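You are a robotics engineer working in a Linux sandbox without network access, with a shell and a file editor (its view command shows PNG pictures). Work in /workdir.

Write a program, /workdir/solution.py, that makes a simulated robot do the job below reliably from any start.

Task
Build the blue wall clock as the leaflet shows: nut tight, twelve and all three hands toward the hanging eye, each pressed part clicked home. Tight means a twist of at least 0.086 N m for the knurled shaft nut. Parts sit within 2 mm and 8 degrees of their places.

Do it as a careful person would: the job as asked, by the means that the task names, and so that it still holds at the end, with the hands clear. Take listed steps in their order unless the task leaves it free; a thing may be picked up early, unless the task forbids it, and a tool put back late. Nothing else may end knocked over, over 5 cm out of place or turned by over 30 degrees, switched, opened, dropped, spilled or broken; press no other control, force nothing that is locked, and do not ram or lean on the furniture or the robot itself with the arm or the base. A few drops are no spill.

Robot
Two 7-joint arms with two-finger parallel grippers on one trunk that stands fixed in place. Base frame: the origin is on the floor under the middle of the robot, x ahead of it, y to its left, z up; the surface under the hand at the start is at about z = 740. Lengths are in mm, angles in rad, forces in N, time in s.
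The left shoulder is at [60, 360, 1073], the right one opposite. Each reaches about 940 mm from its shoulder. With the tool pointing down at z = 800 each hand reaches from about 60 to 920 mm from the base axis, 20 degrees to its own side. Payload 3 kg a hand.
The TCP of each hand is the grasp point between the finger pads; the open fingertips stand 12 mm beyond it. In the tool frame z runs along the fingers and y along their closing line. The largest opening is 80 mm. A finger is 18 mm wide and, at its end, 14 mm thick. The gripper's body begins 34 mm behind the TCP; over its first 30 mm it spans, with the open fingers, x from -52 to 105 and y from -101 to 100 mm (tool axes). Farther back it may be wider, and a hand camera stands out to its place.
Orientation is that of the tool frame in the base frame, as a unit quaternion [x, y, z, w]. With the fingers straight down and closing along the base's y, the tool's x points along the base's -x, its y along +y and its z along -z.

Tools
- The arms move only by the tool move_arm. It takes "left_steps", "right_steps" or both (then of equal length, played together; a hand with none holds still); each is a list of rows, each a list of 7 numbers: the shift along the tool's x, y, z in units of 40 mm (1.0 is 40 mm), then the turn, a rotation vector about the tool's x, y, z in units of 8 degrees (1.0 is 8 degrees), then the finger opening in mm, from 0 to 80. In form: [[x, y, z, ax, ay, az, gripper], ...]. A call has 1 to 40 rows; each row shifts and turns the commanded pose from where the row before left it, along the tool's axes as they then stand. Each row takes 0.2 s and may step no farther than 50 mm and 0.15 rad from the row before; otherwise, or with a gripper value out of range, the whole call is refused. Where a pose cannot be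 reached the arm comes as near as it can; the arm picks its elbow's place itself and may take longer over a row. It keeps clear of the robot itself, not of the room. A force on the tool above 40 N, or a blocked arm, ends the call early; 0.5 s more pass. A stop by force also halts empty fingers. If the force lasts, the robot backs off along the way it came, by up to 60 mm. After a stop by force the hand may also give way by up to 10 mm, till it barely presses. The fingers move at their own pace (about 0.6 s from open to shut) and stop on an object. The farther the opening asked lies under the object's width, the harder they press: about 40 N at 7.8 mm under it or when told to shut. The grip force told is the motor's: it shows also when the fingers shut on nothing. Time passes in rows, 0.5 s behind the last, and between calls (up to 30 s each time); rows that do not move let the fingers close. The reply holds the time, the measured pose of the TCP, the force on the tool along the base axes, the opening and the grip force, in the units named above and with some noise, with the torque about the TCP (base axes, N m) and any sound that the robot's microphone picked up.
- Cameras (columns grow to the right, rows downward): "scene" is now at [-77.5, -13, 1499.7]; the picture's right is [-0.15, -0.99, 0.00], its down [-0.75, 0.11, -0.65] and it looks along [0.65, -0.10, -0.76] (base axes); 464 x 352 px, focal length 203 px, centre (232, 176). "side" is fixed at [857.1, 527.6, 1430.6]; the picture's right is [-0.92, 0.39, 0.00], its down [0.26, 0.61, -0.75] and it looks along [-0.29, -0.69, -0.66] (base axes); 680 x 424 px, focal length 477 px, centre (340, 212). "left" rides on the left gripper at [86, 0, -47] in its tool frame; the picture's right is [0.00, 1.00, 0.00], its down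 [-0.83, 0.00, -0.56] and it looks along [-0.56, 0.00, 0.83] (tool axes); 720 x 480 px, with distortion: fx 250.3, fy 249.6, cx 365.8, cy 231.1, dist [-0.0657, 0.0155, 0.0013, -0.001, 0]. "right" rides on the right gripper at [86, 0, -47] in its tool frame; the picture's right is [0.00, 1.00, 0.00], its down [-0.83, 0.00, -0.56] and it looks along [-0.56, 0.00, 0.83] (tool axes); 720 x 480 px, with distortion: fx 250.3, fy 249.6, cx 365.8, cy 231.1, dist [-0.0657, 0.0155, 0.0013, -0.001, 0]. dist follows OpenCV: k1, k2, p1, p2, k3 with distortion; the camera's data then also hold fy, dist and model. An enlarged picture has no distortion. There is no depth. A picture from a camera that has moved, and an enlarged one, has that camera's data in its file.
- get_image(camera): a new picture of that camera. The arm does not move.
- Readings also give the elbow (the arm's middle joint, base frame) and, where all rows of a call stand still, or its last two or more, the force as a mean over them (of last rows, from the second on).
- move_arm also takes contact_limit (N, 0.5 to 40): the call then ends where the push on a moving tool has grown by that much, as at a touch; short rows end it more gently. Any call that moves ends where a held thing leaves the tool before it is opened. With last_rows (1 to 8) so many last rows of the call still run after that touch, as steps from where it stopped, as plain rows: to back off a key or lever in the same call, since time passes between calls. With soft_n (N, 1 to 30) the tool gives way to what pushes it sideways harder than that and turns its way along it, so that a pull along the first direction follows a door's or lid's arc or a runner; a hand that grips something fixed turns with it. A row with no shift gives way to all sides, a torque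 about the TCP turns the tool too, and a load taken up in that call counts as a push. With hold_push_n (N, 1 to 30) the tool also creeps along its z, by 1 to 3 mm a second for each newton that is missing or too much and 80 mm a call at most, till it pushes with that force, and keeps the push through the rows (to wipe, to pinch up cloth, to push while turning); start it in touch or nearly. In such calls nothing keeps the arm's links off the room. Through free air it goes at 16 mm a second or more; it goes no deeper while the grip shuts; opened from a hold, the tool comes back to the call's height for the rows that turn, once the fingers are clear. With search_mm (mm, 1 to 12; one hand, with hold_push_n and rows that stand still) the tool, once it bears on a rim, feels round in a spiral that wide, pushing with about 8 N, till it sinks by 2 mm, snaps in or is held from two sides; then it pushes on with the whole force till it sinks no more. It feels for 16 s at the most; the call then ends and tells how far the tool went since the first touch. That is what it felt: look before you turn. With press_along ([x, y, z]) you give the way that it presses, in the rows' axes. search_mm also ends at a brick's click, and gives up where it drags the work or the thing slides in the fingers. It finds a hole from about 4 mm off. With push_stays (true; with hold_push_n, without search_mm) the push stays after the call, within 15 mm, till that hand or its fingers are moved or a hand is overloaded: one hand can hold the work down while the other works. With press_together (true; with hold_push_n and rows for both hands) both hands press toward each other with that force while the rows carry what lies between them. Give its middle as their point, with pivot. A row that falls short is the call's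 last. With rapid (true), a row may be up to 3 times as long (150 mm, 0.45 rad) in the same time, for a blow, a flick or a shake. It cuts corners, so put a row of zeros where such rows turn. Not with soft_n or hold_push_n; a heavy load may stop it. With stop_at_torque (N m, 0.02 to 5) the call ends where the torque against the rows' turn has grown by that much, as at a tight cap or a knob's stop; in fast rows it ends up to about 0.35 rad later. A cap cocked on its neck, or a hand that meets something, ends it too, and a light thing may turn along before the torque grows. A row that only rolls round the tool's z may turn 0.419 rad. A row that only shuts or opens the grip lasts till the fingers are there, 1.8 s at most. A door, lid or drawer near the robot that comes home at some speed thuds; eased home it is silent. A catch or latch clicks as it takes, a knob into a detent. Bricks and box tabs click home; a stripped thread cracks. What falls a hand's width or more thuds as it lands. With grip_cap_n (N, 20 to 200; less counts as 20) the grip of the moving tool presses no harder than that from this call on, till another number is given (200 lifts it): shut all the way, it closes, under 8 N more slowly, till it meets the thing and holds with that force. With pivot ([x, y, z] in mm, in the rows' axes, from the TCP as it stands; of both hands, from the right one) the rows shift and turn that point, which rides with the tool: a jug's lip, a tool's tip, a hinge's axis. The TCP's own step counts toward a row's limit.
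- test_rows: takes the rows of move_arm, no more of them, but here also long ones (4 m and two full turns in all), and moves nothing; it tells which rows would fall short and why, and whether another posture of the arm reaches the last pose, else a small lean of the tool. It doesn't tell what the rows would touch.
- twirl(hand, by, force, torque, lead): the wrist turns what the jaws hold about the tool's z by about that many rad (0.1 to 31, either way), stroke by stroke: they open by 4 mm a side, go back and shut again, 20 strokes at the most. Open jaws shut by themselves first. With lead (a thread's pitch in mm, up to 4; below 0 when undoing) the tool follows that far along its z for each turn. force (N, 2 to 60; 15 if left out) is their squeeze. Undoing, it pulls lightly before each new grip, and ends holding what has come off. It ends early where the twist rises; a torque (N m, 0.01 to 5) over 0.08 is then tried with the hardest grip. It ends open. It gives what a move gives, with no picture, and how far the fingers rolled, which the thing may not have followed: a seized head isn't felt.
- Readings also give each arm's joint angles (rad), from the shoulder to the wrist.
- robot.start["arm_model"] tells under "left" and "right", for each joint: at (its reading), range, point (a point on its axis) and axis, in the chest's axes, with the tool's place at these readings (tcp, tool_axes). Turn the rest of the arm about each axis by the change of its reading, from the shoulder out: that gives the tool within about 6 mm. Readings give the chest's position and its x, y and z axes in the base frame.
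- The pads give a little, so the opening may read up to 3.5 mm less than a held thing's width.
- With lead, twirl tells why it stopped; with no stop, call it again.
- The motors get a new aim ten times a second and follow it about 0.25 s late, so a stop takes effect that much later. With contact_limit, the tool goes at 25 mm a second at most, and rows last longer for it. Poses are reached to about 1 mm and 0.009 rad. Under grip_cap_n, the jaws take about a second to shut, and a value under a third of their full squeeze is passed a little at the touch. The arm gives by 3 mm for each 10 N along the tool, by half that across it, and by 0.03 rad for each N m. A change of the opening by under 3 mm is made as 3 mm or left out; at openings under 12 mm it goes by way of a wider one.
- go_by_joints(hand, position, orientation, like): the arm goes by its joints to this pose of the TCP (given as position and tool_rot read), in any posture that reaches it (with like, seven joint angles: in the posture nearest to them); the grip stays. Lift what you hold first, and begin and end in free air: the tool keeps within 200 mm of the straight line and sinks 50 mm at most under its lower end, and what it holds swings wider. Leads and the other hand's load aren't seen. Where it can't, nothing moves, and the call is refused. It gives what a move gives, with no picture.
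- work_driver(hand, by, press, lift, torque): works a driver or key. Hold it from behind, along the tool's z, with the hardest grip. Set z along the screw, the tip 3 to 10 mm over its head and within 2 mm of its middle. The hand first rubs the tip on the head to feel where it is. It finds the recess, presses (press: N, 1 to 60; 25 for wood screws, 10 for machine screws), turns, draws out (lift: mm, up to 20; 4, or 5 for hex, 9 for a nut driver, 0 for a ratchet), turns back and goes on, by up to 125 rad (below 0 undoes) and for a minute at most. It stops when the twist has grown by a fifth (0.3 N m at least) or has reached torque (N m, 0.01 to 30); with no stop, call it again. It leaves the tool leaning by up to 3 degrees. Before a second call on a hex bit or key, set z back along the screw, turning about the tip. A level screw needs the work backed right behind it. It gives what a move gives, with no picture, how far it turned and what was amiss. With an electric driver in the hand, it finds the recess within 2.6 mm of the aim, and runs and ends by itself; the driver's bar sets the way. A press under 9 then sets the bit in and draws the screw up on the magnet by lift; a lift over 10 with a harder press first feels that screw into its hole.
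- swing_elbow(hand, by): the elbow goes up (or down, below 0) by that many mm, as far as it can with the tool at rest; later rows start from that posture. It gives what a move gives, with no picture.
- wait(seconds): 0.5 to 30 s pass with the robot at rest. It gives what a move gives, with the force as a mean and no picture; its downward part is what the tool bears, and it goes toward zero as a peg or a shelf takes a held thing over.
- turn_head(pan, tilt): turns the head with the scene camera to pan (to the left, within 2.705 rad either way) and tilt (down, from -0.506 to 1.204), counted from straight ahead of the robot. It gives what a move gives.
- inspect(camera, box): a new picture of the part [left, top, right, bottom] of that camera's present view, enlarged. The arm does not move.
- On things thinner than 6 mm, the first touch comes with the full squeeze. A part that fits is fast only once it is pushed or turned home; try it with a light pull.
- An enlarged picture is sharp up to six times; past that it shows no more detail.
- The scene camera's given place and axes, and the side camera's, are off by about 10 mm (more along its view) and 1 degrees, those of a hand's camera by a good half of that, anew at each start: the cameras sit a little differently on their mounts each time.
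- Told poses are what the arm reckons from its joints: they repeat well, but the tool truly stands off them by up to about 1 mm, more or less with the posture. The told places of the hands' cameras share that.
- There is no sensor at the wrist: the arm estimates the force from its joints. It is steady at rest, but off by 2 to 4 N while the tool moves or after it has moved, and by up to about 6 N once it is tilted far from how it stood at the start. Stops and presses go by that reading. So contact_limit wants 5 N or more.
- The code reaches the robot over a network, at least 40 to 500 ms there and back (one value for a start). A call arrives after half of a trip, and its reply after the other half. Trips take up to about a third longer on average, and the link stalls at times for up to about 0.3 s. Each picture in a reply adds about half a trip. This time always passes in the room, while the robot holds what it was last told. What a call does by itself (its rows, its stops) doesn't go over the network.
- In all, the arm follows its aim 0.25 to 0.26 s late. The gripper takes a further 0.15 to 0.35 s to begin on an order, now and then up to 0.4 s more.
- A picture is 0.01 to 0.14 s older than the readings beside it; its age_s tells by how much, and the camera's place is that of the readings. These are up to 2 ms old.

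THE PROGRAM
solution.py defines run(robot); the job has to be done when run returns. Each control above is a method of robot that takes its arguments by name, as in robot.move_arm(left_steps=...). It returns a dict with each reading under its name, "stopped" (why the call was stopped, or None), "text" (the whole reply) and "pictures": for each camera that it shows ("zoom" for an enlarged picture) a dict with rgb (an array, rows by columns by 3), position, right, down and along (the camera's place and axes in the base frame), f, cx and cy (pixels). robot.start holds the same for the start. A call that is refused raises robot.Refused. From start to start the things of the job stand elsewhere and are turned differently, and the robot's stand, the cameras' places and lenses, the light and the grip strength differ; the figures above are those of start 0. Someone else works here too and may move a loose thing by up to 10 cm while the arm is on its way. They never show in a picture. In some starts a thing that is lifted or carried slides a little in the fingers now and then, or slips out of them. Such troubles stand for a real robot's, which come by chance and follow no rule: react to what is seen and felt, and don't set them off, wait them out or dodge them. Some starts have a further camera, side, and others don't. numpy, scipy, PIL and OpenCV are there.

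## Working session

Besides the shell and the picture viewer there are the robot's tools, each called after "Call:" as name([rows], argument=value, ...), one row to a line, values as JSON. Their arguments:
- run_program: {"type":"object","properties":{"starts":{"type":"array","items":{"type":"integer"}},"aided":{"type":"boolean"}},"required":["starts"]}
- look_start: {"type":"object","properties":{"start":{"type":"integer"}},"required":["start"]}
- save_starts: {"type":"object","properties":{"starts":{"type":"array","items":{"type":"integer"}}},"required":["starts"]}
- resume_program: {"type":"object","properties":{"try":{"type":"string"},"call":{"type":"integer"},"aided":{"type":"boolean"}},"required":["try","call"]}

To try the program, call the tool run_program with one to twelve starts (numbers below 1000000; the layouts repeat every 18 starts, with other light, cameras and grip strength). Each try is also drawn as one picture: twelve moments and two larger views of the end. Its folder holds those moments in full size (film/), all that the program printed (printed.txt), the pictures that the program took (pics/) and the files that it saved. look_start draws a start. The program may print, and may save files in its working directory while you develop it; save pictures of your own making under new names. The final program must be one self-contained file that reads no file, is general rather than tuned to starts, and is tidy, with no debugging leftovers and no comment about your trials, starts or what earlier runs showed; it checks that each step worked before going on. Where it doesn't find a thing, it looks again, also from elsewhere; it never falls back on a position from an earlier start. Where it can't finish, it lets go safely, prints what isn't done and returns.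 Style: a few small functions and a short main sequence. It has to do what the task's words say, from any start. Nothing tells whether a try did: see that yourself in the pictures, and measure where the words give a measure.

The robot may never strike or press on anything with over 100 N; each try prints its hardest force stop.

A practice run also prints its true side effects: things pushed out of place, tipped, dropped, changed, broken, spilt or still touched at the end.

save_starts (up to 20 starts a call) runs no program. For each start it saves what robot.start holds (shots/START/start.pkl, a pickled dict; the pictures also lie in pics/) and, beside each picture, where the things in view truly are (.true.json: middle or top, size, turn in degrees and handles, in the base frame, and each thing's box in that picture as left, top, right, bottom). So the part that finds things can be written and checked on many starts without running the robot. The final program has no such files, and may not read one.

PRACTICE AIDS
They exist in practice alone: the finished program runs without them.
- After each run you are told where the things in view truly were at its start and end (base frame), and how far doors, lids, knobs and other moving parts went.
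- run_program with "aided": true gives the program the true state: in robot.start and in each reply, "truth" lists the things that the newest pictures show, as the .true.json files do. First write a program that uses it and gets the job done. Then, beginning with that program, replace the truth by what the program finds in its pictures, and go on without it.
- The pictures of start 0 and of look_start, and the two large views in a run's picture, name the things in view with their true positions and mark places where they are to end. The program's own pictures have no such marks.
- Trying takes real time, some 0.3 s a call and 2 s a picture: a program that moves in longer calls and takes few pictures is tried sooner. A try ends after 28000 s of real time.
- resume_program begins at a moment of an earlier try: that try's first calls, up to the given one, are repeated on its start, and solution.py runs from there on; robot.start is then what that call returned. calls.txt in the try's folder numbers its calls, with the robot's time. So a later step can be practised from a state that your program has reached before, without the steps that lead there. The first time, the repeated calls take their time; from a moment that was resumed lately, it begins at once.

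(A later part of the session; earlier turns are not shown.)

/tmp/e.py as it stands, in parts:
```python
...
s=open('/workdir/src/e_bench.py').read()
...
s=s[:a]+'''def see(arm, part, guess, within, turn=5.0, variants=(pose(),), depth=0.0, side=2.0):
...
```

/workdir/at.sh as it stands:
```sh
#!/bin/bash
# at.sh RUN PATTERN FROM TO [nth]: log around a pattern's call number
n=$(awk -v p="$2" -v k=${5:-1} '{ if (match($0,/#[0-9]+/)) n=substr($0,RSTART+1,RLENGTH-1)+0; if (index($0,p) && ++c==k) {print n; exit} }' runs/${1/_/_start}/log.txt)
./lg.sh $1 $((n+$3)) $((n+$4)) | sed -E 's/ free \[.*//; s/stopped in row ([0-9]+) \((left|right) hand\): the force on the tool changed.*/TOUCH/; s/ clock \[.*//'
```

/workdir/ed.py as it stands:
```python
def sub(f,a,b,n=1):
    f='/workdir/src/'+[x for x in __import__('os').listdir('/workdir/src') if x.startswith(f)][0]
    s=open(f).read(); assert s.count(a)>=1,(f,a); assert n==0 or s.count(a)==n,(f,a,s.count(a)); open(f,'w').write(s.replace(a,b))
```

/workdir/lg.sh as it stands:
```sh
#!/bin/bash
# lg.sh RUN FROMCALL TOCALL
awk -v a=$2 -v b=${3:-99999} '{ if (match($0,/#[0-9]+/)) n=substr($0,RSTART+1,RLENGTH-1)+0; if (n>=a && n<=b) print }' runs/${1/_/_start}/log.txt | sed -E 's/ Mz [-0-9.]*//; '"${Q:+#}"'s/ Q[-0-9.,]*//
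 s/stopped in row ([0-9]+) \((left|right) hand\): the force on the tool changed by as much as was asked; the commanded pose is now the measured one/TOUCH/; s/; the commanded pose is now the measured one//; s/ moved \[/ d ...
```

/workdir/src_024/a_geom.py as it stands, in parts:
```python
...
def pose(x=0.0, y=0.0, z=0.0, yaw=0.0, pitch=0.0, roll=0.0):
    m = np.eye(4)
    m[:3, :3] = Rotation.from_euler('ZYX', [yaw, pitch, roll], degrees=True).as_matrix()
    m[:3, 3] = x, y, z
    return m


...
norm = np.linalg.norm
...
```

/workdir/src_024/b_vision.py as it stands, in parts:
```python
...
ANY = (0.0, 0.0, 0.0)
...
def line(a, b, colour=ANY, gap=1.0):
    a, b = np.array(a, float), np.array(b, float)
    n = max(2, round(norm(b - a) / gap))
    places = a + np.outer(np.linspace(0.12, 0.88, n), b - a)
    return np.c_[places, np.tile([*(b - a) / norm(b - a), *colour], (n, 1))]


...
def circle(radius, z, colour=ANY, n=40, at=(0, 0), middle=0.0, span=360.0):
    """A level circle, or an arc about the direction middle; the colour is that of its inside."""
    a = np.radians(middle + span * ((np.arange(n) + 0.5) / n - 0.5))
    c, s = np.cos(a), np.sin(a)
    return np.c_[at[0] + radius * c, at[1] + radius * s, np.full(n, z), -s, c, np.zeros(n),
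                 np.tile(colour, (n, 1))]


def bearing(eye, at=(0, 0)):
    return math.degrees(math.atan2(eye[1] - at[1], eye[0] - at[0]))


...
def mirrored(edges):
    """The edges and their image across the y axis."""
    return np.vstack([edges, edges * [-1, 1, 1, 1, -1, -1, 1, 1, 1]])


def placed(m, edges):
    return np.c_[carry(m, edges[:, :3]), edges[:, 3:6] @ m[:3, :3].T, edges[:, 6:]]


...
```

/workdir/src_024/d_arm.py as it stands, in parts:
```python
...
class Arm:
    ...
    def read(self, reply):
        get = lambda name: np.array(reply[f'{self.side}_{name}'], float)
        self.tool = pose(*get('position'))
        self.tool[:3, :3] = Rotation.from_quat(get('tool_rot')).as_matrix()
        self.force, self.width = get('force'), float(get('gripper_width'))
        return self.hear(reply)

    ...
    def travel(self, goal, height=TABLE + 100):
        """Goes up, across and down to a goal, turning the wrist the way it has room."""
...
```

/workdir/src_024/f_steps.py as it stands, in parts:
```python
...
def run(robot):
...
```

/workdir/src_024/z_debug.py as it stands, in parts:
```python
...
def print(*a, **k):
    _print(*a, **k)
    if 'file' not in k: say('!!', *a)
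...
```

View /tmp/a.png

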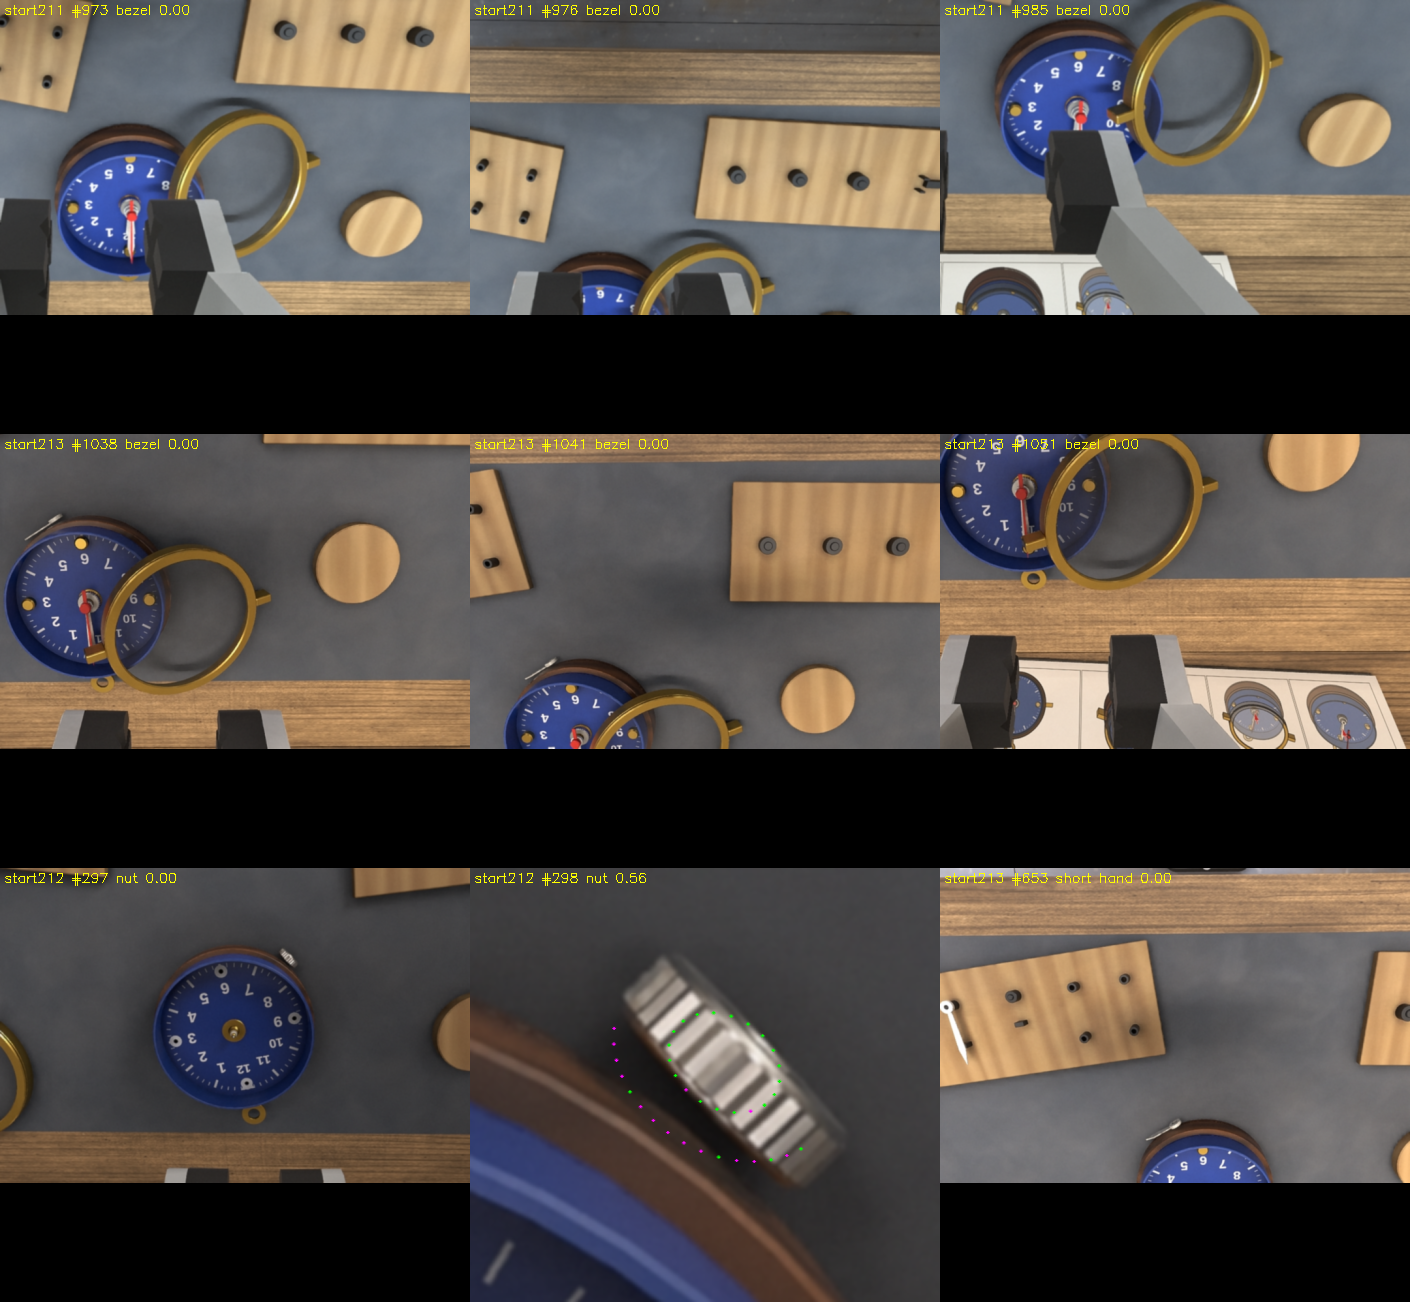

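```bash
cd /workdir && sed -n 808,826p runs/024_start213/log.txt | cut -c1-140; cat replay.py | head -40; python3 - <<'E'
import glob,re
for f in sorted(glob.glob('runs/02[1-4]_start*/log.txt')):
    L=open(f).read().split('\n'); run=f.split('/')[1]
    for i,l in enumerate(L):
        if l.startswith('   truth') and 'hand' in l:
            rec=[x for x in L[:i] if x.startswith('====') and 'recover' in x][-1]; name=rec.split('recover ')[1].split(' clock')[0]
            m=re.search(r"\('%s[^']*', (\[.*?\]), (\S+), (\d+)\)"%name.split()[0],l.replace('np.float64',''))
            su=[x.split()[0][4:] for x in L[max(0,i-9):i] if x.startswith('see#') and 'sight_up' in x]
            if su: print(run[4:],run[:3],name,m and m.groups(),su[-2:], [x for x in L[max(0,i-9):i] if x.startswith('see#')][-1].split('] q')[0].split('[')[1])
E
```

```text
likely#647 short hand r330 [(0.62, 446, -273), (0.49, 484, -266), (0.44, 796, -45), (0.42, 790, -71), (0.42, 875, -41), (0.41, 826, 249)]
see#648 seek short hand [480.48 -280.44 735.63 | 89.5 -81.4 10.4] q0.35 moved [-13.40 6.05 -24.37 | -10.5 -81.4 10.4] 4.3s
see#649 seek short hand [780.06 -44.48 785.81 | 159.7 2.3 -14.9] q0.35 moved [15.49 4.35 25.81 | -0.3 2.3 -14.9] 3.5s
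see#650 seek short hand [796.22 -66.85 750.14 | -11.9 -5.4 -12.3] q0.38 moved [6.11 4.35 -9.86 | -11.9 -5.4 -12.3] 4.1s
see#651 seek short hand [763.69 -124.80 785.33 | -94.3 -11.3 8.9] q0.26 moved [1.42 -18.95 25.33 | 5.7 -11.3 8.9] 4.0s
  #652 t752.3 r [468.20 -78.40 1009.80 | -0.2 14.9 0.2] w24.6/24 g0 F 0.1 0.5 1.2 Mz -0.24 Q0.4,0.0,0.2,2.2,0.1,1.2,0.5  | 
likely#653 short hand r130 [(0.15, 348, -198), (0.14, 562, -74)]
see#654 seek short hand [565.21 -80.09 748.23 | 121.2 72.9 -89.3] q0.76 moved [-1.07 6.13 -11.77 | -78.8 72.9 -89.3] 2.9s
  #655 t755.4 r [618.90 -63.70 815.70 | 30.7 0.3 0.2] w24.6/24 g0 F -0.9 -0.9 0.4 Mz 0.0 Q0.3,0.6,0.1,1.9,-0.1,0.6,0.0  | 
see#656 sight_up short hand [564.83 -80.21 746.80 | 124.9 84.8 -86.3] q0.85 moved [-1.39 0.33 -0.38 | -11.9 -0.2 0.7] 1.9s
  #657 t757.4 r [538.60 -95.60 810.40 | 31.1 -0.1 0.1] w24.6/24 g0 F 1.0 -0.3 -1.6 Mz -0.02 Q0.3,0.5,0.1,2.2,-0.1,0.5,0.1  | 
see#658 sight_up short hand [563.61 -80.81 748.15 | -63.8 -85.0 -84.6] q0.85 moved [-1.32 -0.24 1.36 | 0.2 0.8 -0.4] 1.6s
==== #658 draw_out short hand clock [630.78 -51.52 740.94 | -87.3 -0.0 0.0]
  #659 t758.9 r [562.40 -81.50 814.60 | 30.1 -0.1 0.1] w0.0/0 g27 F 2.5 -2.7 1.7 Mz -0.03 Q0.3,0.5,0.1,2.1,-0.1,0.5,0.1  | 
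  #660 t762.5 r [562.20 -82.40 775.10 | 30.1 -0.1 0.1] w0.0/0 g27 F 1.2 -0.3 3.1 Mz -0.09 Q0.4,0.6,0.1,2.1,-0.2,0.5,0.1 contact=6 | stopped 
  #661 t765.3 r [534.30 -99.20 762.70 | 30.1 -0.1 0.1] w0.0/0 g27 F -0.4 -1.0 -2.3 Mz -0.05 Q0.4,0.6,0.1,2.2,-0.2,0.4,0.1 hold_pu=5 | 
  #662 t766.0 r [534.10 -99.20 762.60 | 30.1 -0.1 0.1] w0.0/0 g27 F -0.4 -1.0 -2.3 Mz -0.05 Q0.4,0.6,0.1,2.2,-0.2,0.4,0.1  | 
  #663 t767.0 r [533.70 -99.20 797.20 | 30.1 -0.1 0.1] w0.0/0 g27 F 1.9 1.4 -0.5 Mz 0.0 Q0.3,0.5,0.1,2.2,-0.1,0.4,0.1  | 
  #664 t769.4 r [563.50 -78.60 1010.30 | -0.3 14.7 -0.3] w0.0/0 g28 F 0.7 0.2 0.0 Mz -0.18 Q0.3,0.3,0.1,1.8,0.1,1.3,0.5  | 
# offline check of sight_up's pieces and seek's spot on stored pictures
from sv import *
class A:
    def __init__(s,run,e): s.v=vw(run,e); s.tool=e['tool']; s.mount=e['mount']
    def look(s,*a): return None
    def view(s,p): return s.v
if __name__=='__main__':
  for run,call,name,doubt in (('019_start14',29,'battery',6),('019_start14',116,'battery',6),('019_start2',247,'brass washer',22),('019_start14',164,'battery',22)):
    e=[e for e in load(run) if e['call']==call][-1]; p=P[name]; p.doubt=doubt; t0=time.time()
    m,q,_=spot(A(run,e),p,e['guess'],6,12); print(run,call,m[:3,3].round(1),round(math.degrees(math.atan2(m[1,0],m[0,0]))),round(lean_of(m)),round(q,2),round(time.time()-t0,1))
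start5 021 short hand ('[529.0, 136.0, 741.0]', '135.0', '176') ['120', '122'] 516.82 125.65 743.09 | -46.0 0.6 -4.6
start4 023 short hand ('[635.0, -156.0, 741.0]', '89.0', '176') ['849', '851'] 621.62 -157.19 744.47 | -89.6 -0.4 -4.6
start4 023 sweep hand ('[642.0, -155.0, 741.0]', '45.0', '176') ['990', '992'] 626.78 -142.27 745.64 | -134.6 -1.4 -4.2
start8 023 short hand ('[487.0, 29.0, 750.0]', '-114.0', '0') ['970', '972'] 473.54 34.73 752.65 | -115.0 0.4 -0.5
start8 023 short hand ('[487.0, 30.0, 750.0]', '-113.0', '0') ['1002', '1004'] 473.61 35.44 752.66 | -114.6 0.3 -0.5
start8 023 short hand ('[488.0, 33.0, 750.0]', '-113.0', '0') ['1023'] 472.25 35.66 752.39 | -113.2 -0.0 -0.0
start8 023 short hand ('[489.0, 34.0, 750.0]', '-113.0', '0') ['1047', '1049'] 474.63 39.56 752.84 | -114.1 0.4 -0.5
start8 023 long hand ('[650.0, 93.0, 780.0]', '177.0', '31') ['1106', '1108'] 649.13 111.85 768.69 | 177.1 -12.4 28.4
start8 023 long hand ('[646.0, 91.0, 779.0]', '-180.0', '32') ['1133', '1135'] 643.61 109.91 767.89 | -179.2 -16.0 28.5
start8 023 long hand ('[646.0, 91.0, 779.0]', '-180.0', '32') ['1156', '1158'] 642.81 109.75 768.49 | -179.4 -16.0 28.6
start8 023 long hand ('[646.0, 89.0, 785.0]', '-159.0', '31') ['1193', '1195'] 636.42 106.98 774.20 | -156.7 -19.0 25.2
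start9 023 sweep hand ('[697.0, -75.0, 741.0]', '62.0', '176') ['807', '809'] 679.07 -67.17 745.19 | -117.2 -0.5 -4.6
start9 023 sweep hand ('[697.0, -75.0, 741.0]', '62.0', '176') ['827', '829'] 678.62 -66.74 744.66 | -118.1 -0.2 -3.7
start9 023 sweep hand ('[697.0, -75.0, 741.0]', '62.0', '176') ['833'] 679.09 -65.99 744.02 | -118.2 0.9 -3.6
start198 024 short hand ('[611.0, -148.0, 741.0]', '-111.0', '0') ['898', '900'] 597.29 -144.00 743.58 | -110.1 -0.1 -1.1
start198 024 short hand ('[611.0, -148.0, 741.0]', '-111.0', '0') ['917', '919'] 597.09 -143.60 743.13 | -110.2 0.1 -0.9
start198 024 short hand ('[627.0, -150.0, 741.0]', '-127.0', '0') ['962', '964'] 614.55 -142.34 743.09 | -125.6 -0.2 -1.1
start198 024 short hand ('[628.0, -177.0, 741.0]', '-125.0', '0') ['1007', '1009'] 615.02 -170.01 743.20 | -124.1 -0.3 -1.0
start198 024 short hand ('[628.0, -177.0, 741.0]', '-125.0', '0') ['1027', '1029'] 615.20 -169.78 743.37 | -124.2 -0.3 -0.9
start198 024 short hand ('[629.0, -206.0, 741.0]', '-126.0', '0') ['1060', '1062'] 615.74 -198.80 743.44 | -124.3 -0.4 -0.9
start198 024 short hand ('[629.0, -206.0, 741.0]', '-126.0', '0') ['1082', '1084'] 615.71 -198.84 743.67 | -124.3 -0.4 -1.0
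start198 024 short hand ('[653.0, -194.0, 741.0]', '-127.0', '0') ['1115', '1117'] 640.97 -186.56 743.55 | -125.5 -0.1 -1.0
start198 024 long hand ('[581.0, -392.0, 760.0]', '-83.0', '0') ['1180', '1182'] 557.90 -395.64 760.53 | -83.6 -0.0 -0.2
start198 024 sweep hand ('[584.0, -447.0, 761.0]', '-83.0', '0') ['1219', '1221'] 563.73 -449.96 761.08 | -83.9 -0.5 -1.0
start198 024 sweep hand ('[632.0, -276.0, 754.0]', '-108.0', '5') ['1245', '1247'] 612.39 -270.39 752.86 | -106.9 -0.4 3.9
start198 024 sweep hand ('[658.0, -33.0, 789.0]', '47.0', '6') ['1408', '1410'] 677.48 -53.57 779.02 | -124.6 0.9 -13.7
start198 024 sweep hand ('[658.0, -33.0, 789.0]', '47.0', '6') ['1450', '1452'] 672.53 -47.21 790.92 | -128.1 1.2 4.1
start198 024 sweep hand ('[658.0, -33.0, 789.0]', '47.0', '6') ['1493', '1495'] 672.83 -46.72 791.07 | -135.7 2.1 5.4
start198 024 sweep hand ('[658.0, -33.0, 789.0]', '47.0', '6') ['1515', '1517'] 672.51 -46.90 791.55 | 46.3 -1.5 -6.2
start199 024 short hand ('[631.0, -20.0, 766.0]', '74.0', '176') ['765', '767'] 613.81 -19.98 757.93 | -104.7 1.1 14.5
start199 024 short hand ('[632.0, -20.0, 766.0]', '73.0', '176') ['814', '816'] 617.92 -14.89 770.51 | -116.3 84.7 -10.5
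start199 024 short hand ('[638.0, -26.0, 766.0]', '31.0', '176') ['857', '859'] 629.75 -14.42 770.36 | 171.6 -79.4 31.0
start199 024 short hand ('[657.0, -55.0, 766.0]', '32.0', '176') ['894', '896'] 647.99 -43.14 768.20 | -148.8 -0.3 -3.2
start199 024 short hand ('[645.0, -35.0, 766.0]', '35.0', '176') ['943', '945'] 636.11 -23.18 770.17 | 176.5 -80.2 31.0
start199 024 short hand ('[636.0, 2.0, 767.0]', '26.0', '178') ['983', '985'] 628.91 15.27 770.25 | -155.5 -83.5 1.4
start199 024 short hand ('[638.0, -27.0, 766.0]', '24.0', '176') ['1020', '1022'] 630.11 -14.06 768.60 | -154.9 -0.3 -4.0
start199 024 short hand ('[641.0, -29.0, 766.0]', '24.0', '176') ['1066', '1068'] 633.47 -16.16 768.59 | -154.9 -0.5 -4.3
start199 024 short hand ('[644.0, -31.0, 766.0]', '24.0', '176') ['1117', '1119'] 636.73 -17.99 768.54 | -155.7 -0.3 -4.0
start199 024 long hand ('[572.0, -113.0, 741.0]', '-109.0', '0') ['1155', '1157'] 548.87 -105.13 741.80 | -108.4 -0.8 -0.6
start204 024 sweep hand ('[744.0, 79.0, 768.0]', '108.0', '176') ['715', '717'] 724.65 75.47 772.00 | -71.0 0.1 -2.5
start204 024 sweep hand ('[745.0, 82.0, 768.0]', '109.0', '176') ['779', '781'] 727.12 77.04 768.50 | -71.2 -0.1 -3.2
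start204 024 sweep hand ('[746.0, 82.0, 768.0]', '110.0', '176') ['843', '845'] 726.55 78.11 768.61 | -73.0 0.0 0.0
start204 024 sweep hand ('[746.0, 82.0, 767.0]', '110.0', '176') ['914', '916'] 726.64 75.20 771.30 | -72.1 -14.2 -1.4
start204 024 sweep hand ('[747.0, 83.0, 767.0]', '111.0', '176') ['985', '987'] 725.79 77.36 768.23 | -72.5 13.7 -0.0
start204 024 sweep hand ('[747.0, 83.0, 767.0]', '111.0', '176') ['1061', '1063'] 728.62 77.98 767.44 | -69.5 0.1 -2.9
start204 024 sweep hand ('[747.0, 84.0, 767.0]', '112.0', '176') ['1126', '1128'] 727.58 74.58 770.73 | -67.5 -2.0 -4.4
start204 024 sweep hand ('[747.0, 84.0, 767.0]', '112.0', '176') ['1191', '1193'] 728.79 77.82 767.77 | -68.3 13.7 -1.4
start204 024 sweep hand ('[747.0, 84.0, 767.0]', '112.0', '176') ['1271', '1273'] 728.84 77.77 768.16 | -68.4 0.2 -3.1
start209 024 sweep hand ('[669.0, -58.0, 742.0]', '-87.0', '0') ['805', '807'] 649.18 -59.69 743.35 | -86.4 -0.6 -0.8
start210 024 short hand ('[495.0, -1.0, 741.0]', '-72.0', '0') ['606', '608'] 480.60 -4.17 743.58 | -72.7 0.2 -0.9
start210 024 long hand ('[426.0, -111.0, 750.0]', '-88.0', '0') ['655', '657'] 401.62 -112.15 751.01 | -88.4 0.3 -1.0
start210 024 sweep hand ('[457.0, -15.0, 741.0]', '129.0', '176') ['732', '734'] 440.65 -26.91 744.95 | -52.3 0.4 -4.9
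start210 024 sweep hand ('[457.0, -15.0, 741.0]', '129.0', '176') ['750', '752'] 442.43 -29.18 744.36 | -50.2 -3.9 -4.4
start210 024 sweep hand ('[461.0, 13.0, 741.0]', '132.0', '176') ['780', '782'] 444.61 0.05 745.13 | -48.9 2.6 -4.5
start213 024 sweep hand ('[608.0, -170.0, 742.0]', '169.0', '0') ['991', '993'] 611.39 -150.52 742.59 | 169.6 -0.5 -0.8
start214 024 short hand ('[473.0, -8.0, 741.0]', '-4.0', '0') ['744', '746'] 470.74 -22.66 742.98 | -5.2 0.1 -0.6
start214 024 short hand ('[473.0, -8.0, 741.0]', '-4.0', '0') ['764', '766'] 470.76 -22.89 743.89 | -4.9 1.0 -0.4
start214 024 short hand ('[484.0, -7.0, 741.0]', '-4.0', '0') ['800', '802'] 482.02 -21.74 744.53 | -4.7 0.1 -0.4
start214 024 short hand ('[484.0, -7.0, 741.0]', '-4.0', '0') ['821', '823'] 482.44 -21.37 743.83 | -5.1 0.4 -0.9
start214 024 short hand ('[484.0, -7.0, 741.0]', '-4.0', '0') ['867', '869'] 482.33 -21.26 743.85 | -5.1 -0.0 -0.9
start214 024 short hand ('[484.0, -7.0, 741.0]', '-4.0', '0') ['911', '913'] 482.40 -21.15 743.84 | -5.2 0.1 -0.9
start214 024 short hand ('[485.0, 22.0, 741.0]', '-4.0', '0') ['943', '945'] 483.23 7.17 744.35 | -5.5 0.3 -0.8
start214 024 short hand ('[485.0, 22.0, 741.0]', '-4.0', '0') ['963', '965'] 483.80 6.86 743.65 | -5.2 0.0 -0.7
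start214 024 short hand ('[485.0, 49.0, 741.0]', '-4.0', '0') ['994', '996'] 482.96 34.17 744.17 | -5.2 0.1 -0.9
start214 024 short hand ('[485.0, 49.0, 741.0]', '-4.0', '0') ['1013', '1015'] 483.14 33.95 743.80 | -5.1 -0.0 -0.8
start214 024 long hand ('[416.0, -27.0, 760.0]', '-93.0', '0') ['1039', '1041'] 393.18 -25.58 761.68 | -93.8 0.3 -0.4
start214 024 long hand ('[488.0, 95.0, 741.0]', '32.0', '0') ['1077', '1079'] 500.19 75.60 741.91 | 31.5 0.7 -0.3
start214 024 sweep hand ('[410.0, -81.0, 761.0]', '-93.0', '0') ['1118', '1120'] 390.37 -80.57 762.08 | -93.8 -0.4 -0.8
start215 024 short hand ('[651.0, 26.0, 741.0]', '-91.0', '0') ['601', '603'] 636.75 28.05 742.49 | -91.7 0.0 -0.8
start215 024 short hand ('[651.0, 26.0, 741.0]', '-91.0', '0') ['621', '623'] 636.77 27.74 742.68 | -91.8 -0.0 -0.9
start215 024 short hand ('[662.0, 25.0, 741.0]', '-84.0', '0') ['657', '659'] 647.13 23.20 742.52 | -82.7 0.4 -0.7
start215 024 short hand ('[662.0, 25.0, 741.0]', '-84.0', '0') ['679', '681'] 647.60 25.25 742.54 | -84.6 0.0 -0.7
start215 024 short hand ('[675.0, 26.0, 741.0]', '-46.0', '0') ['717', '719'] 663.34 16.97 742.71 | -47.6 -0.0 -1.2
start215 024 short hand ('[675.0, 26.0, 741.0]', '-46.0', '0') ['741', '743'] 663.65 17.74 742.48 | -47.3 0.0 -1.0
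start215 024 short hand ('[676.0, 0.0, 741.0]', '-47.0', '0') ['798', '800'] 663.85 -8.72 743.10 | -48.0 0.1 -0.6
start215 024 long hand ('[601.0, -202.0, 760.0]', '-92.0', '0') ['838', '840'] 577.70 -200.92 760.36 | -93.3 0.2 -0.4
start215 024 sweep hand ('[595.0, -257.0, 761.0]', '-92.0', '0') ['900', '902'] 575.63 -255.45 760.55 | -93.3 -0.9 -0.7
```

```bash
cd /workdir && python3 - <<'E'
import glob,re
for f in sorted(glob.glob('runs/024_start*/log.txt')):
    L=open(f).read().split('\n'); run=f.split('/')[1]; out=[]
    for i,l in enumerate(L):
        if 'do not get down' in l:
            m=[x for x in L[i-4:i] if x.startswith('  #')][-1]
            out.append(l[3:9]+re.match(r'  (#\d+) t[\d.]+ (\w) \[\S+ \S+ (\S+)',m).expand(r' \1\2 z\3'))
    if out: print(run[9:],out[:9])
E
python3 sh.py 470 3 024_215r:598 024_210r:728 024_199r:430 2>&1 | tail -1; grep -n "likely#" runs/024_start215/log.txt | awk -F'[# ]' '$2>590 && $2<620' | cut -c1-60;  grep -n "likely#" runs/024_start210/log.txt | awk -F'[# ]' '$2>695 && $2<740'| cut -c1-60; grep -n "likely#" runs/024_start199/log.txt | awk -F'[# ]' '$2>400 && $2<470'| cut -c1-60; grep -n "likely#" runs/024_start208/log.txt | awk -F'[# ]' '$2>220 && $2<270'| cut -c1-60
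```

```text
198 ['stud a #689r z770.70', 'stud a #792r z796.80', 'short  #908r z761.20', 'short  #927r z761.20', 'short  #972r z761.20', 'short  #1018r z761.10', 'short  #1038r z760.90', 'short  #1073r z761.20', 'short  #1093r z761.00']
199 ['stud a #427l z776.10', 'stud a #448l z773.80', 'stud a #482r z773.30', 'stud a #503r z772.20', 'short  #902r z783.30', 'short  #1031r z793.10', 'short  #1077r z793.40', 'short  #1128r z793.60']
204 ['sweep  #724l z794.40', 'sweep  #789l z794.20', 'sweep  #856l z793.70', 'sweep  #927l z796.50', 'sweep  #998l z792.30', 'sweep  #1072l z793.50', 'sweep  #1137l z795.10', 'sweep  #1201l z791.90', 'sweep  #1282l z793.70']
208 ['rubber #274l z775.20', 'rubber #309l z775.00', 'rubber #346l z775.00', 'rubber #386l z775.10', 'rubber #425l z775.00', 'rubber #459l z774.90', 'rubber #505l z775.00', 'rubber #539l z775.00', 'rubber #587l z775.00']
210 ['sweep  #741r z760.90', 'sweep  #758r z762.20']
214 ['short  #755l z762.00', 'short  #774l z761.80', 'short  #811l z761.80', 'short  #831l z761.50', 'short  #877l z761.60', 'short  #921l z761.70', 'short  #954l z761.80', 'short  #973l z761.60', 'short  #1004l z761.60']
215 ['short  #612l z760.90', 'short  #632l z760.70', 'short  #669l z760.90', 'short  #691l z760.70', 'short  #730l z760.90', 'short  #752l z760.60']
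IndexError: list index out of range
755:likely#598 short hand r130 [(0.53, 633, 31), (0.39, 656,
779:likely#618 short hand r130 [(0.53, 632, 28), (0.44, 561,
894:likely#703 sweep hand r130 [(0.48, 456, -63), (0.34, 483
908:likely#716 sweep hand r130 [(0.43, 458, -64), (0.3, 487,
922:likely#729 sweep hand r130 [(0.51, 439, -30), (0.34, 467
502:likely#413 stud at 3 r130 [(0.82, 497, -48), (0.81, 681,
526:likely#433 stud at 3 r130 [(0.81, 498, -46), (0.74, 451,
552:likely#455 stud at 3 r130 [(0.79, 499, -47), (0.73, 450,
566:likely#468 stud at 3 r130 [(0.72, 496, -48), (0.69, 549,
289:likely#242 rubber washer r130 [(0.51, 724, 102)]
299:likely#251 rubber washer r130 [(0.51, 727, 104)]
301:likely#253 rubber washer r330 [(0.16, 726, 105)]
311:likely#262 rubber washer r130 [(0.57, 734, 105)]
```

```bash
cd /workdir && python3 sh.py 470 3 024_215r:598 024_210r:703,729 024_199r:413 024_208r:242,262 2>&1 | tail -1; ./at.sh 024_199 "stud at 3: the fingers do not" -9 0 1 | cut -c1-150
```

```text
see#418 sight_up stud at 3 [550.0 -45.84 746.01 | 152.7 -89.6 42.4] q0.95 d[-0.67 -0.1 0.21 | 2.3]
   truth [('hour stud', [498.0, -48.0, 761.0], -95.0, 0), ('hour stud', [553.0, -45.0, 745.0], -75.0, 90), ('hour stud', [677.0, 15.0, 766.0], -42.0, 
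==== #418 grab stud at 3
  #419 l [609.3 -28.4 805.5 | 15.1] w20.1/20 g0 F 0.8 -1.3 0.1
see#420 sight_up stud at 3 [550.11 -45.51 744.8 | 111.9 -87.8 83.2] q0.89 d[1.11 -0.35 -0.1 | -0.0]
  #421 l [541.4 -54.0 784.6 | 14.7 -0.5 -0.8] w21.1/20 g3 F -3.1 -7.6 12.8
see#422 sight_up stud at 3 [549.68 -45.89 746.03 | 111.9 -87.8 83.2] q0.95 d[-1.22 0.3 0.51 | 0.0]
  #423 l [542.1 -54.7 783.5 | 15.2 -0.6 -0.1] w20.5/20 g1 F -2.3 0.7 5.0  | stopped in row 1 (left hand): the force on the tool passed its limit at 47
  #424 l [541.4 -53.8 777.3 | 15.2 -0.9 -0.1] w20.5/20 g1 F -7.5 -5.7 16.7
  #425 l [541.3 -53.6 776.6 | 15.3 -1.4 0.2] w20.5/20 g0 F -15.9 -10.4 30.5
  #426 l [541.6 -53.2 776.0 | 15.5 -1.8 0.4] w20.5/20 g0 F -1.4 -0.5 2.6  | stopped in row 1 (left hand): the force on the tool passed its limit at 48
  #427 l [541.7 -53.2 776.1 | 15.4 -1.7 0.2] w20.5/20 g0 F -2.3 0.3 3.3 contact=8 | TOUCH
!! stud at 3: the fingers do not get down beside it
==== #427 recover stud at 3
```

View /tmp/a.png

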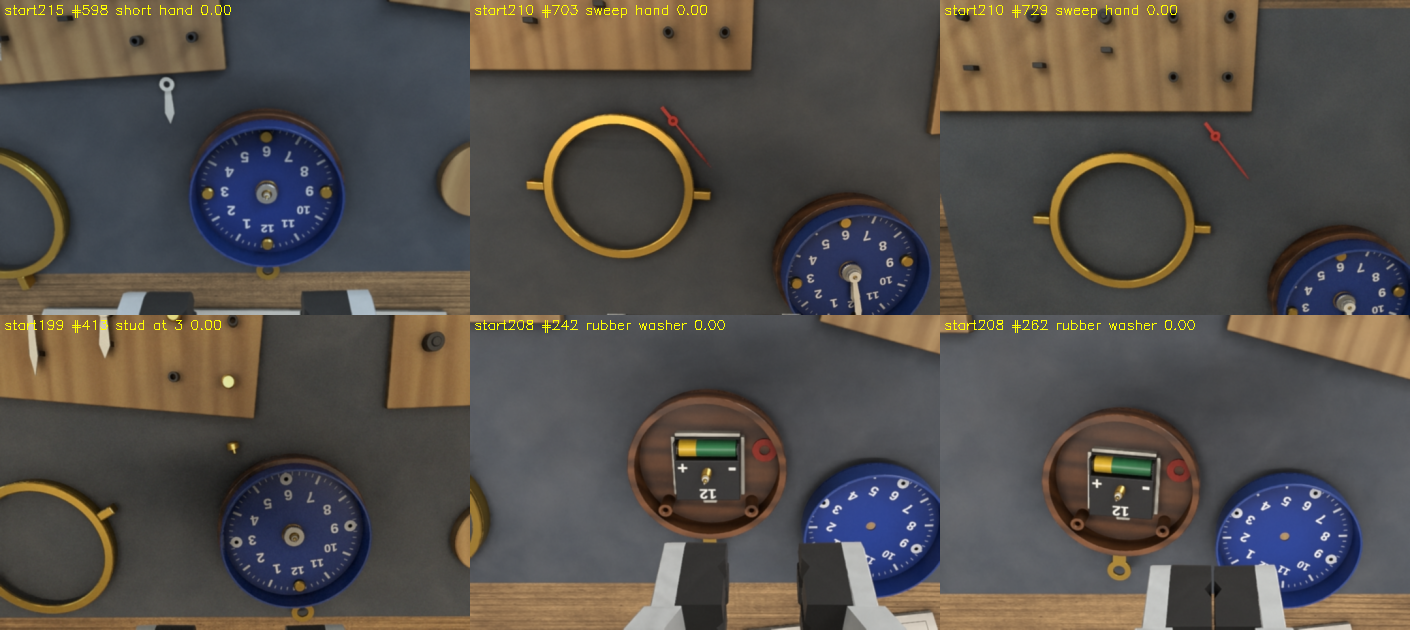

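```bash
cd /workdir && python3 sh.py 460 3 023_9:807,809 024_204:717 024_210:734 023_4:849,851 024_209:805,807 024_215:603 024_214:1077,1079 024_204:781 2>&1 | tail -1
```

```text
(no output)
```

View /tmp/a.png

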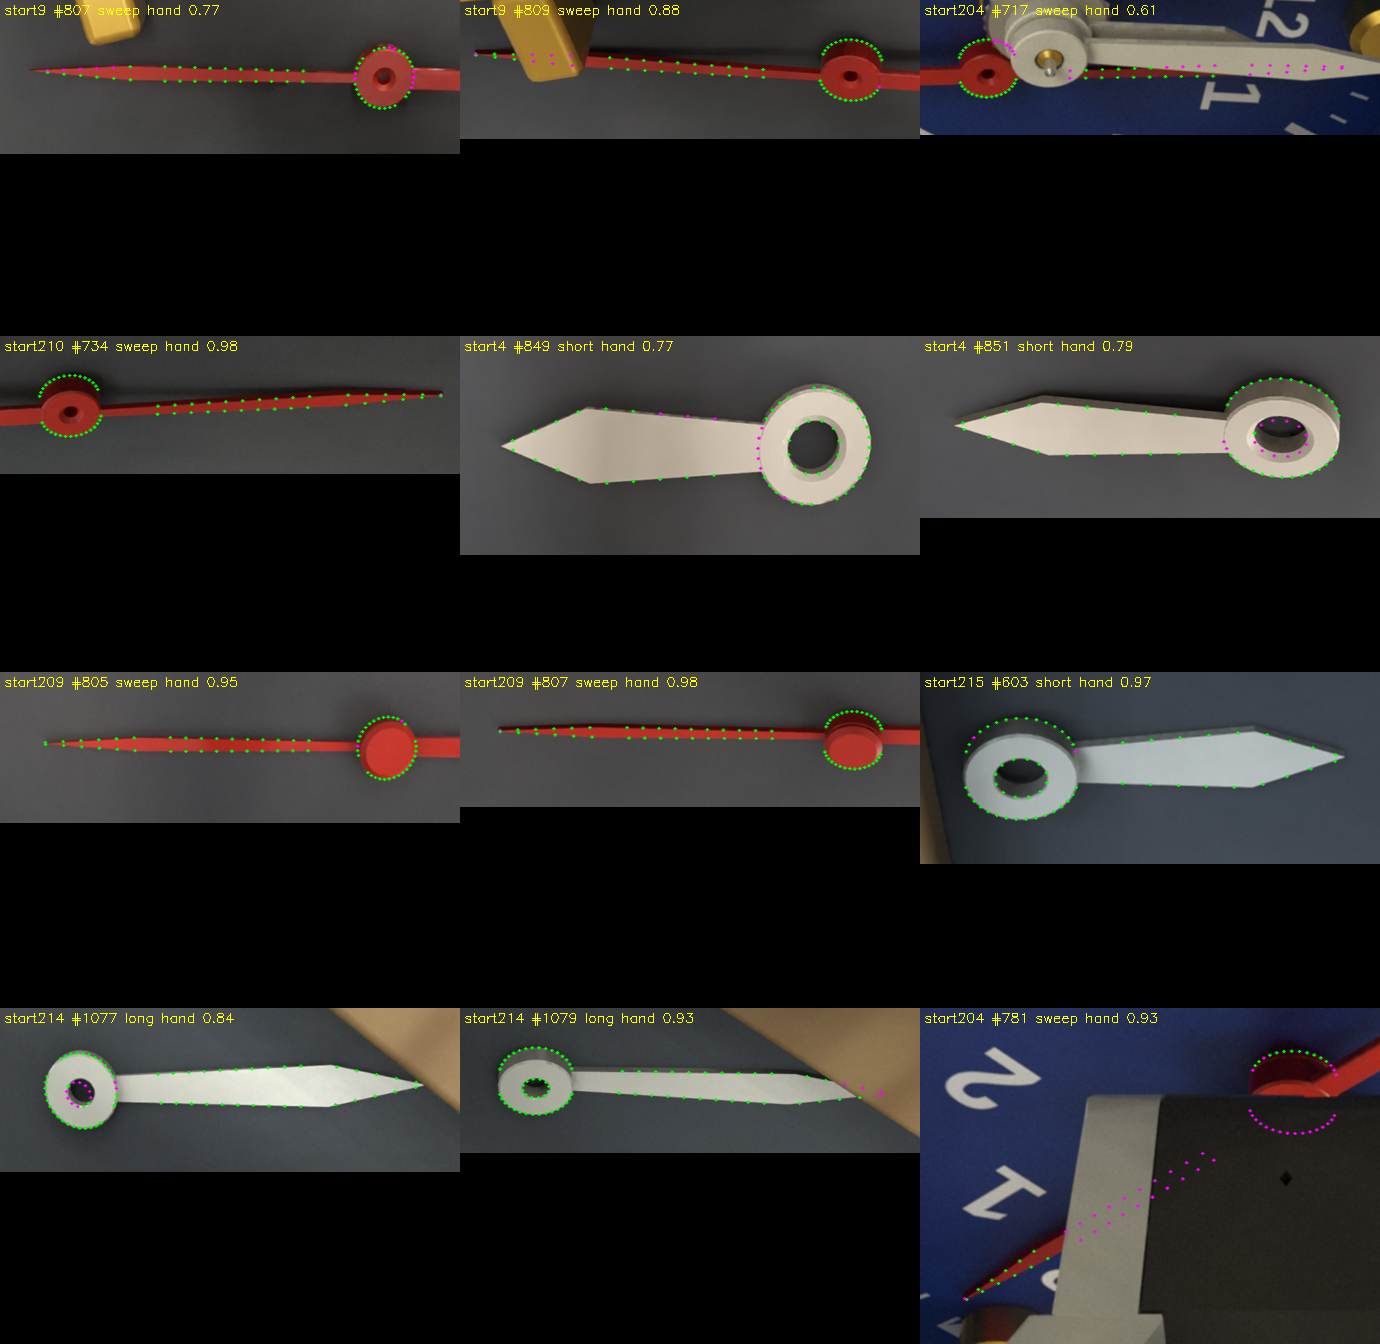

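```bash
cd /workdir
python3 - <<'E'
from ed import sub
# --- models
sub('c_m', '''def nut_edges(eye):
    return np.vstack([circle(8.6, 5.5, ANY, 16, middle=bearing(eye) + 180, span=150), circle(4.3, 5.5, ANY, 20)])
''','''def turned_edges(eye, radii, heights):
    """What shows of a round body that has these radii at these heights."""
    edges = np.vstack([circle(r, z, ANY, round(4 + 4 * r)) for r, z in zip(radii, heights)])
    if norm(eye[:2]) > 0.3 * abs(eye[2]):
        flanks = np.vstack([line((r, 0, low), (r, 0, high))
                            for r, next_r, low, high in zip(radii, radii[1:], heights, heights[1:]) if r == next_r])
        edges = np.vstack([edges, placed(pose(yaw=bearing(eye) + 90), mirrored(flanks))])
    rays = edges[:, None, :3] + np.outer(np.arange(0.5, 12, 0.5), eye / norm(eye))
    hidden = norm(rays[..., :2], axis=-1) < np.interp(rays[..., 2], heights, radii, 0, 0) - 0.05
    return edges[~hidden.any(1)]


def nut_edges(eye):
    if eye[2] < 0.45 * norm(eye[:2]):
        return turned_edges(eye, (8.6, 8.6), (0, 5.5))
    return np.vstack([circle(8.6, 5.5, ANY, 16, middle=bearing(eye) + 180, span=150), circle(4.3, 5.5, ANY, 20)])
''')
sub('c_m', '''    radii, heights = (0.8, 1.73, 1.73, 5.5, 5.5, 4.3), (-8.05, -7.1, -2.82, -2.8, 1.62, 2.85)
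    edges = np.vstack([circle(r, z, ANY, round(4 + 4 * r)) for r, z in zip(radii, heights)])
    if norm(eye[:2]) > 0.3 * abs(eye[2]):
        flanks = np.vstack([line((radii[k], 0, heights[k]), (radii[k], 0, heights[k + 1])) for k in (1, 3)])
        edges = np.vstack([edges, placed(pose(yaw=bearing(eye) + 90), mirrored(flanks))])
    rays = edges[:, None, :3] + np.outer(np.arange(0.5, 12, 0.5), eye / norm(eye))
    hidden = norm(rays[..., :2], axis=-1) < np.interp(rays[..., 2], heights, radii, 0, 0) - 0.05
    return edges[~hidden.any(1)]
''','''    return turned_edges(eye, (0.8, 1.73, 1.73, 5.5, 5.5, 4.3), (-8.05, -7.1, -2.82, -2.8, 1.62, 2.85))
''')
E
grep -n "def hand_edges" -A12 src/c_models.py; cat mock2.py | head -60
```

```text
112:def hand_edges(radius, height, bore, blade, colour):
113-    """A hand with its origin 1.4 mm over its hub's foot; blade is the right half of its outline."""
114-    def edges(eye):
115-        above = eye[2] > 0
116-        inside = np.multiply(colour, 1 if above else -1)
117-        far, near, face = (-1.4, height - 1.4, -0.6) if above else (height - 1.4, -1.4, -1.4)
118-        half = np.vstack([line((*a, face), (*b, face), inside, 3) for a, b in zip(blade, blade[1:])])
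119-        return np.vstack([disc(radius, far, near, eye, inside), circle(bore, near, ANY, 12 if bore else 0), mirrored(half)])
120-
121-    return edges
122-
123-
124-short_edges = hand_edges(6.05, 2.75, 2.8, [(2.82, 9), (4.08, 25.1), (0, 35.1)], PALE)
"""kinematic dry run with perfect sight"""
import sys, pickle, json, glob, time
from lib import *
NAMES={'case':('wooden clock case',-13.5),'movement':('quartz clock movement',-5),'battery':('clock battery',0),'rubber':('rubber shaft washer',0),'dial':('blue dial pan',0),'brass':('brass shaft washer',0),'nut':('knurled shaft nut',0),'stud':('hour stud',0),'short':('short clock hand',-15),'long':('long clock hand',-23.5),'sweep':('sweep hand',-19),'bezel':('glazed clock bezel',0)}
def things(s):
    T={}
    for f in glob.glob(f'/workdir/shots/{s}/pics/*.true.json'):
        for t in json.load(open(f))['things']: T[t['name'],tuple(t['centre'])]=t
    return list(T.values())
def true_poses(T,part):
    n,dy=NAMES[part.name.split()[0]]
    return [pose(*t['centre'][:2],t['centre'][2] if part.rolls else TABLE+part.rest,t['yaw'])@pose(y=dy) for t in T if t['name']==n]
if __name__=='__main__':
  import lib
  G=lib.__dict__
  class Robot:
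    class Refused(Exception): pass
    def __init__(s,k):
        s.start=pickle.load(open(f'/workdir/shots/{k}/start.pkl','rb')); s.r={a:b for a,b in s.start.items() if a!='pictures'}; s.r.update(text='',stopped=None); s.t=0; s.n=0; s.span=0; s.w=0; s.tw=[0,0]
    def move_arm(s,**kw):
        s.t+=.7; s.n+=1
        for h in('left','right'):
            rows=kw.get(h+'_steps',[]); assert len(rows)<=40
            for row in rows:
                json.dumps(row); assert norm(row[:3])<=1.25 and (norm(row[3:6])*8<=8.59 or not any(row[:5]) and row[5]<3) and 0<=row[6]<=80,row
                q=Rot.from_quat(s.r[h+'_tool_rot']); s.r[h+'_position']=np.array(s.r[h+'_position'])+q.apply(np.array(row[:3])*40)
                s.r[h+'_tool_rot']=(q*Rot.from_rotvec(np.radians(np.array(row[3:6])*8))).as_quat(); s.r[h+'_gripper_width']=row[6] or s.w; s.t+=.2
                s.span=max(s.span,norm(s.r[h+'_position'][:2]-[60,360 if h=='left' else -360]))
        return dict(s.r,text='heard: snap' if 'search_mm' in kw or 'contact_limit' in kw else '')
  for k in [int(a) for a in sys.argv[1:]] or range(18):
    BB=[None]; bi=G.setdefault('_bi',Bench.__init__); Bench.__init__=lambda s,r:(BB.__setitem__(0,s),bi(s,r))[1]
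    T=things(k); R=Robot(k); out=[]; spin=[0]
    def seek(arm,part,near,free=lambda p:1):
        part.view=None
        arm.travel(arm.near(tool_down((*near[:2], TABLE + 270), 0) @ pose(pitch=15), 640))
        return [m for m in true_poses(T,part) if free(m[:2,3])][0]
    def see(arm,part,guess,within,turn=5,variants=0,depth=0,side=2):
        assert not(part.name in('case','movement') and BB[0].dial.inside),part.name
        if turn==40: spin[0]+=1; guess=guess@pose(yaw=35 if spin[0]<31 else -10)
        return raised(guess,2-depth if depth else 0),1,(type('V',(),dict(eye=(arm.tool@arm.mount)[:3,3])),None)
    g0=G.setdefault('_grab',G['grab']); d0=G.setdefault('_dn',G['draw_nearer'])
    def grab(b,p,plan,*a): R.w=plan.grip.width; out.append(f'{p.name[:3]}{plan.arm.side[0].upper()}{plan.cost:.0f}'); g0(b,p,plan,*a)
    def dn(b,s): out.append(f'DRAG{s[:2,3].astype(int).tolist()}'); d0(b,s)
    G.update(clutter=lambda *a:0,seek=seek,see=see,see_in_hand=lambda *a:None,fit=lambda s,m,*a:(m,1),grab=grab,draw_nearer=dn); Arm.calibrate=lambda s:True
    st=G.setdefault('_stay',Arm.stay)
    def stay(self,sec,**kw):
        if 'search_mm' in kw: self.lift(-13 if R.w==16.3 else -3)
        st(self,sec,**kw)
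    Arm.stay=stay
    t0=time.time(); G['run'](R); print(k,f'{R.t:.0f}s {R.n} calls span {R.span:.0f} cpu {time.time()-t0:.0f}',' '.join(out))
```

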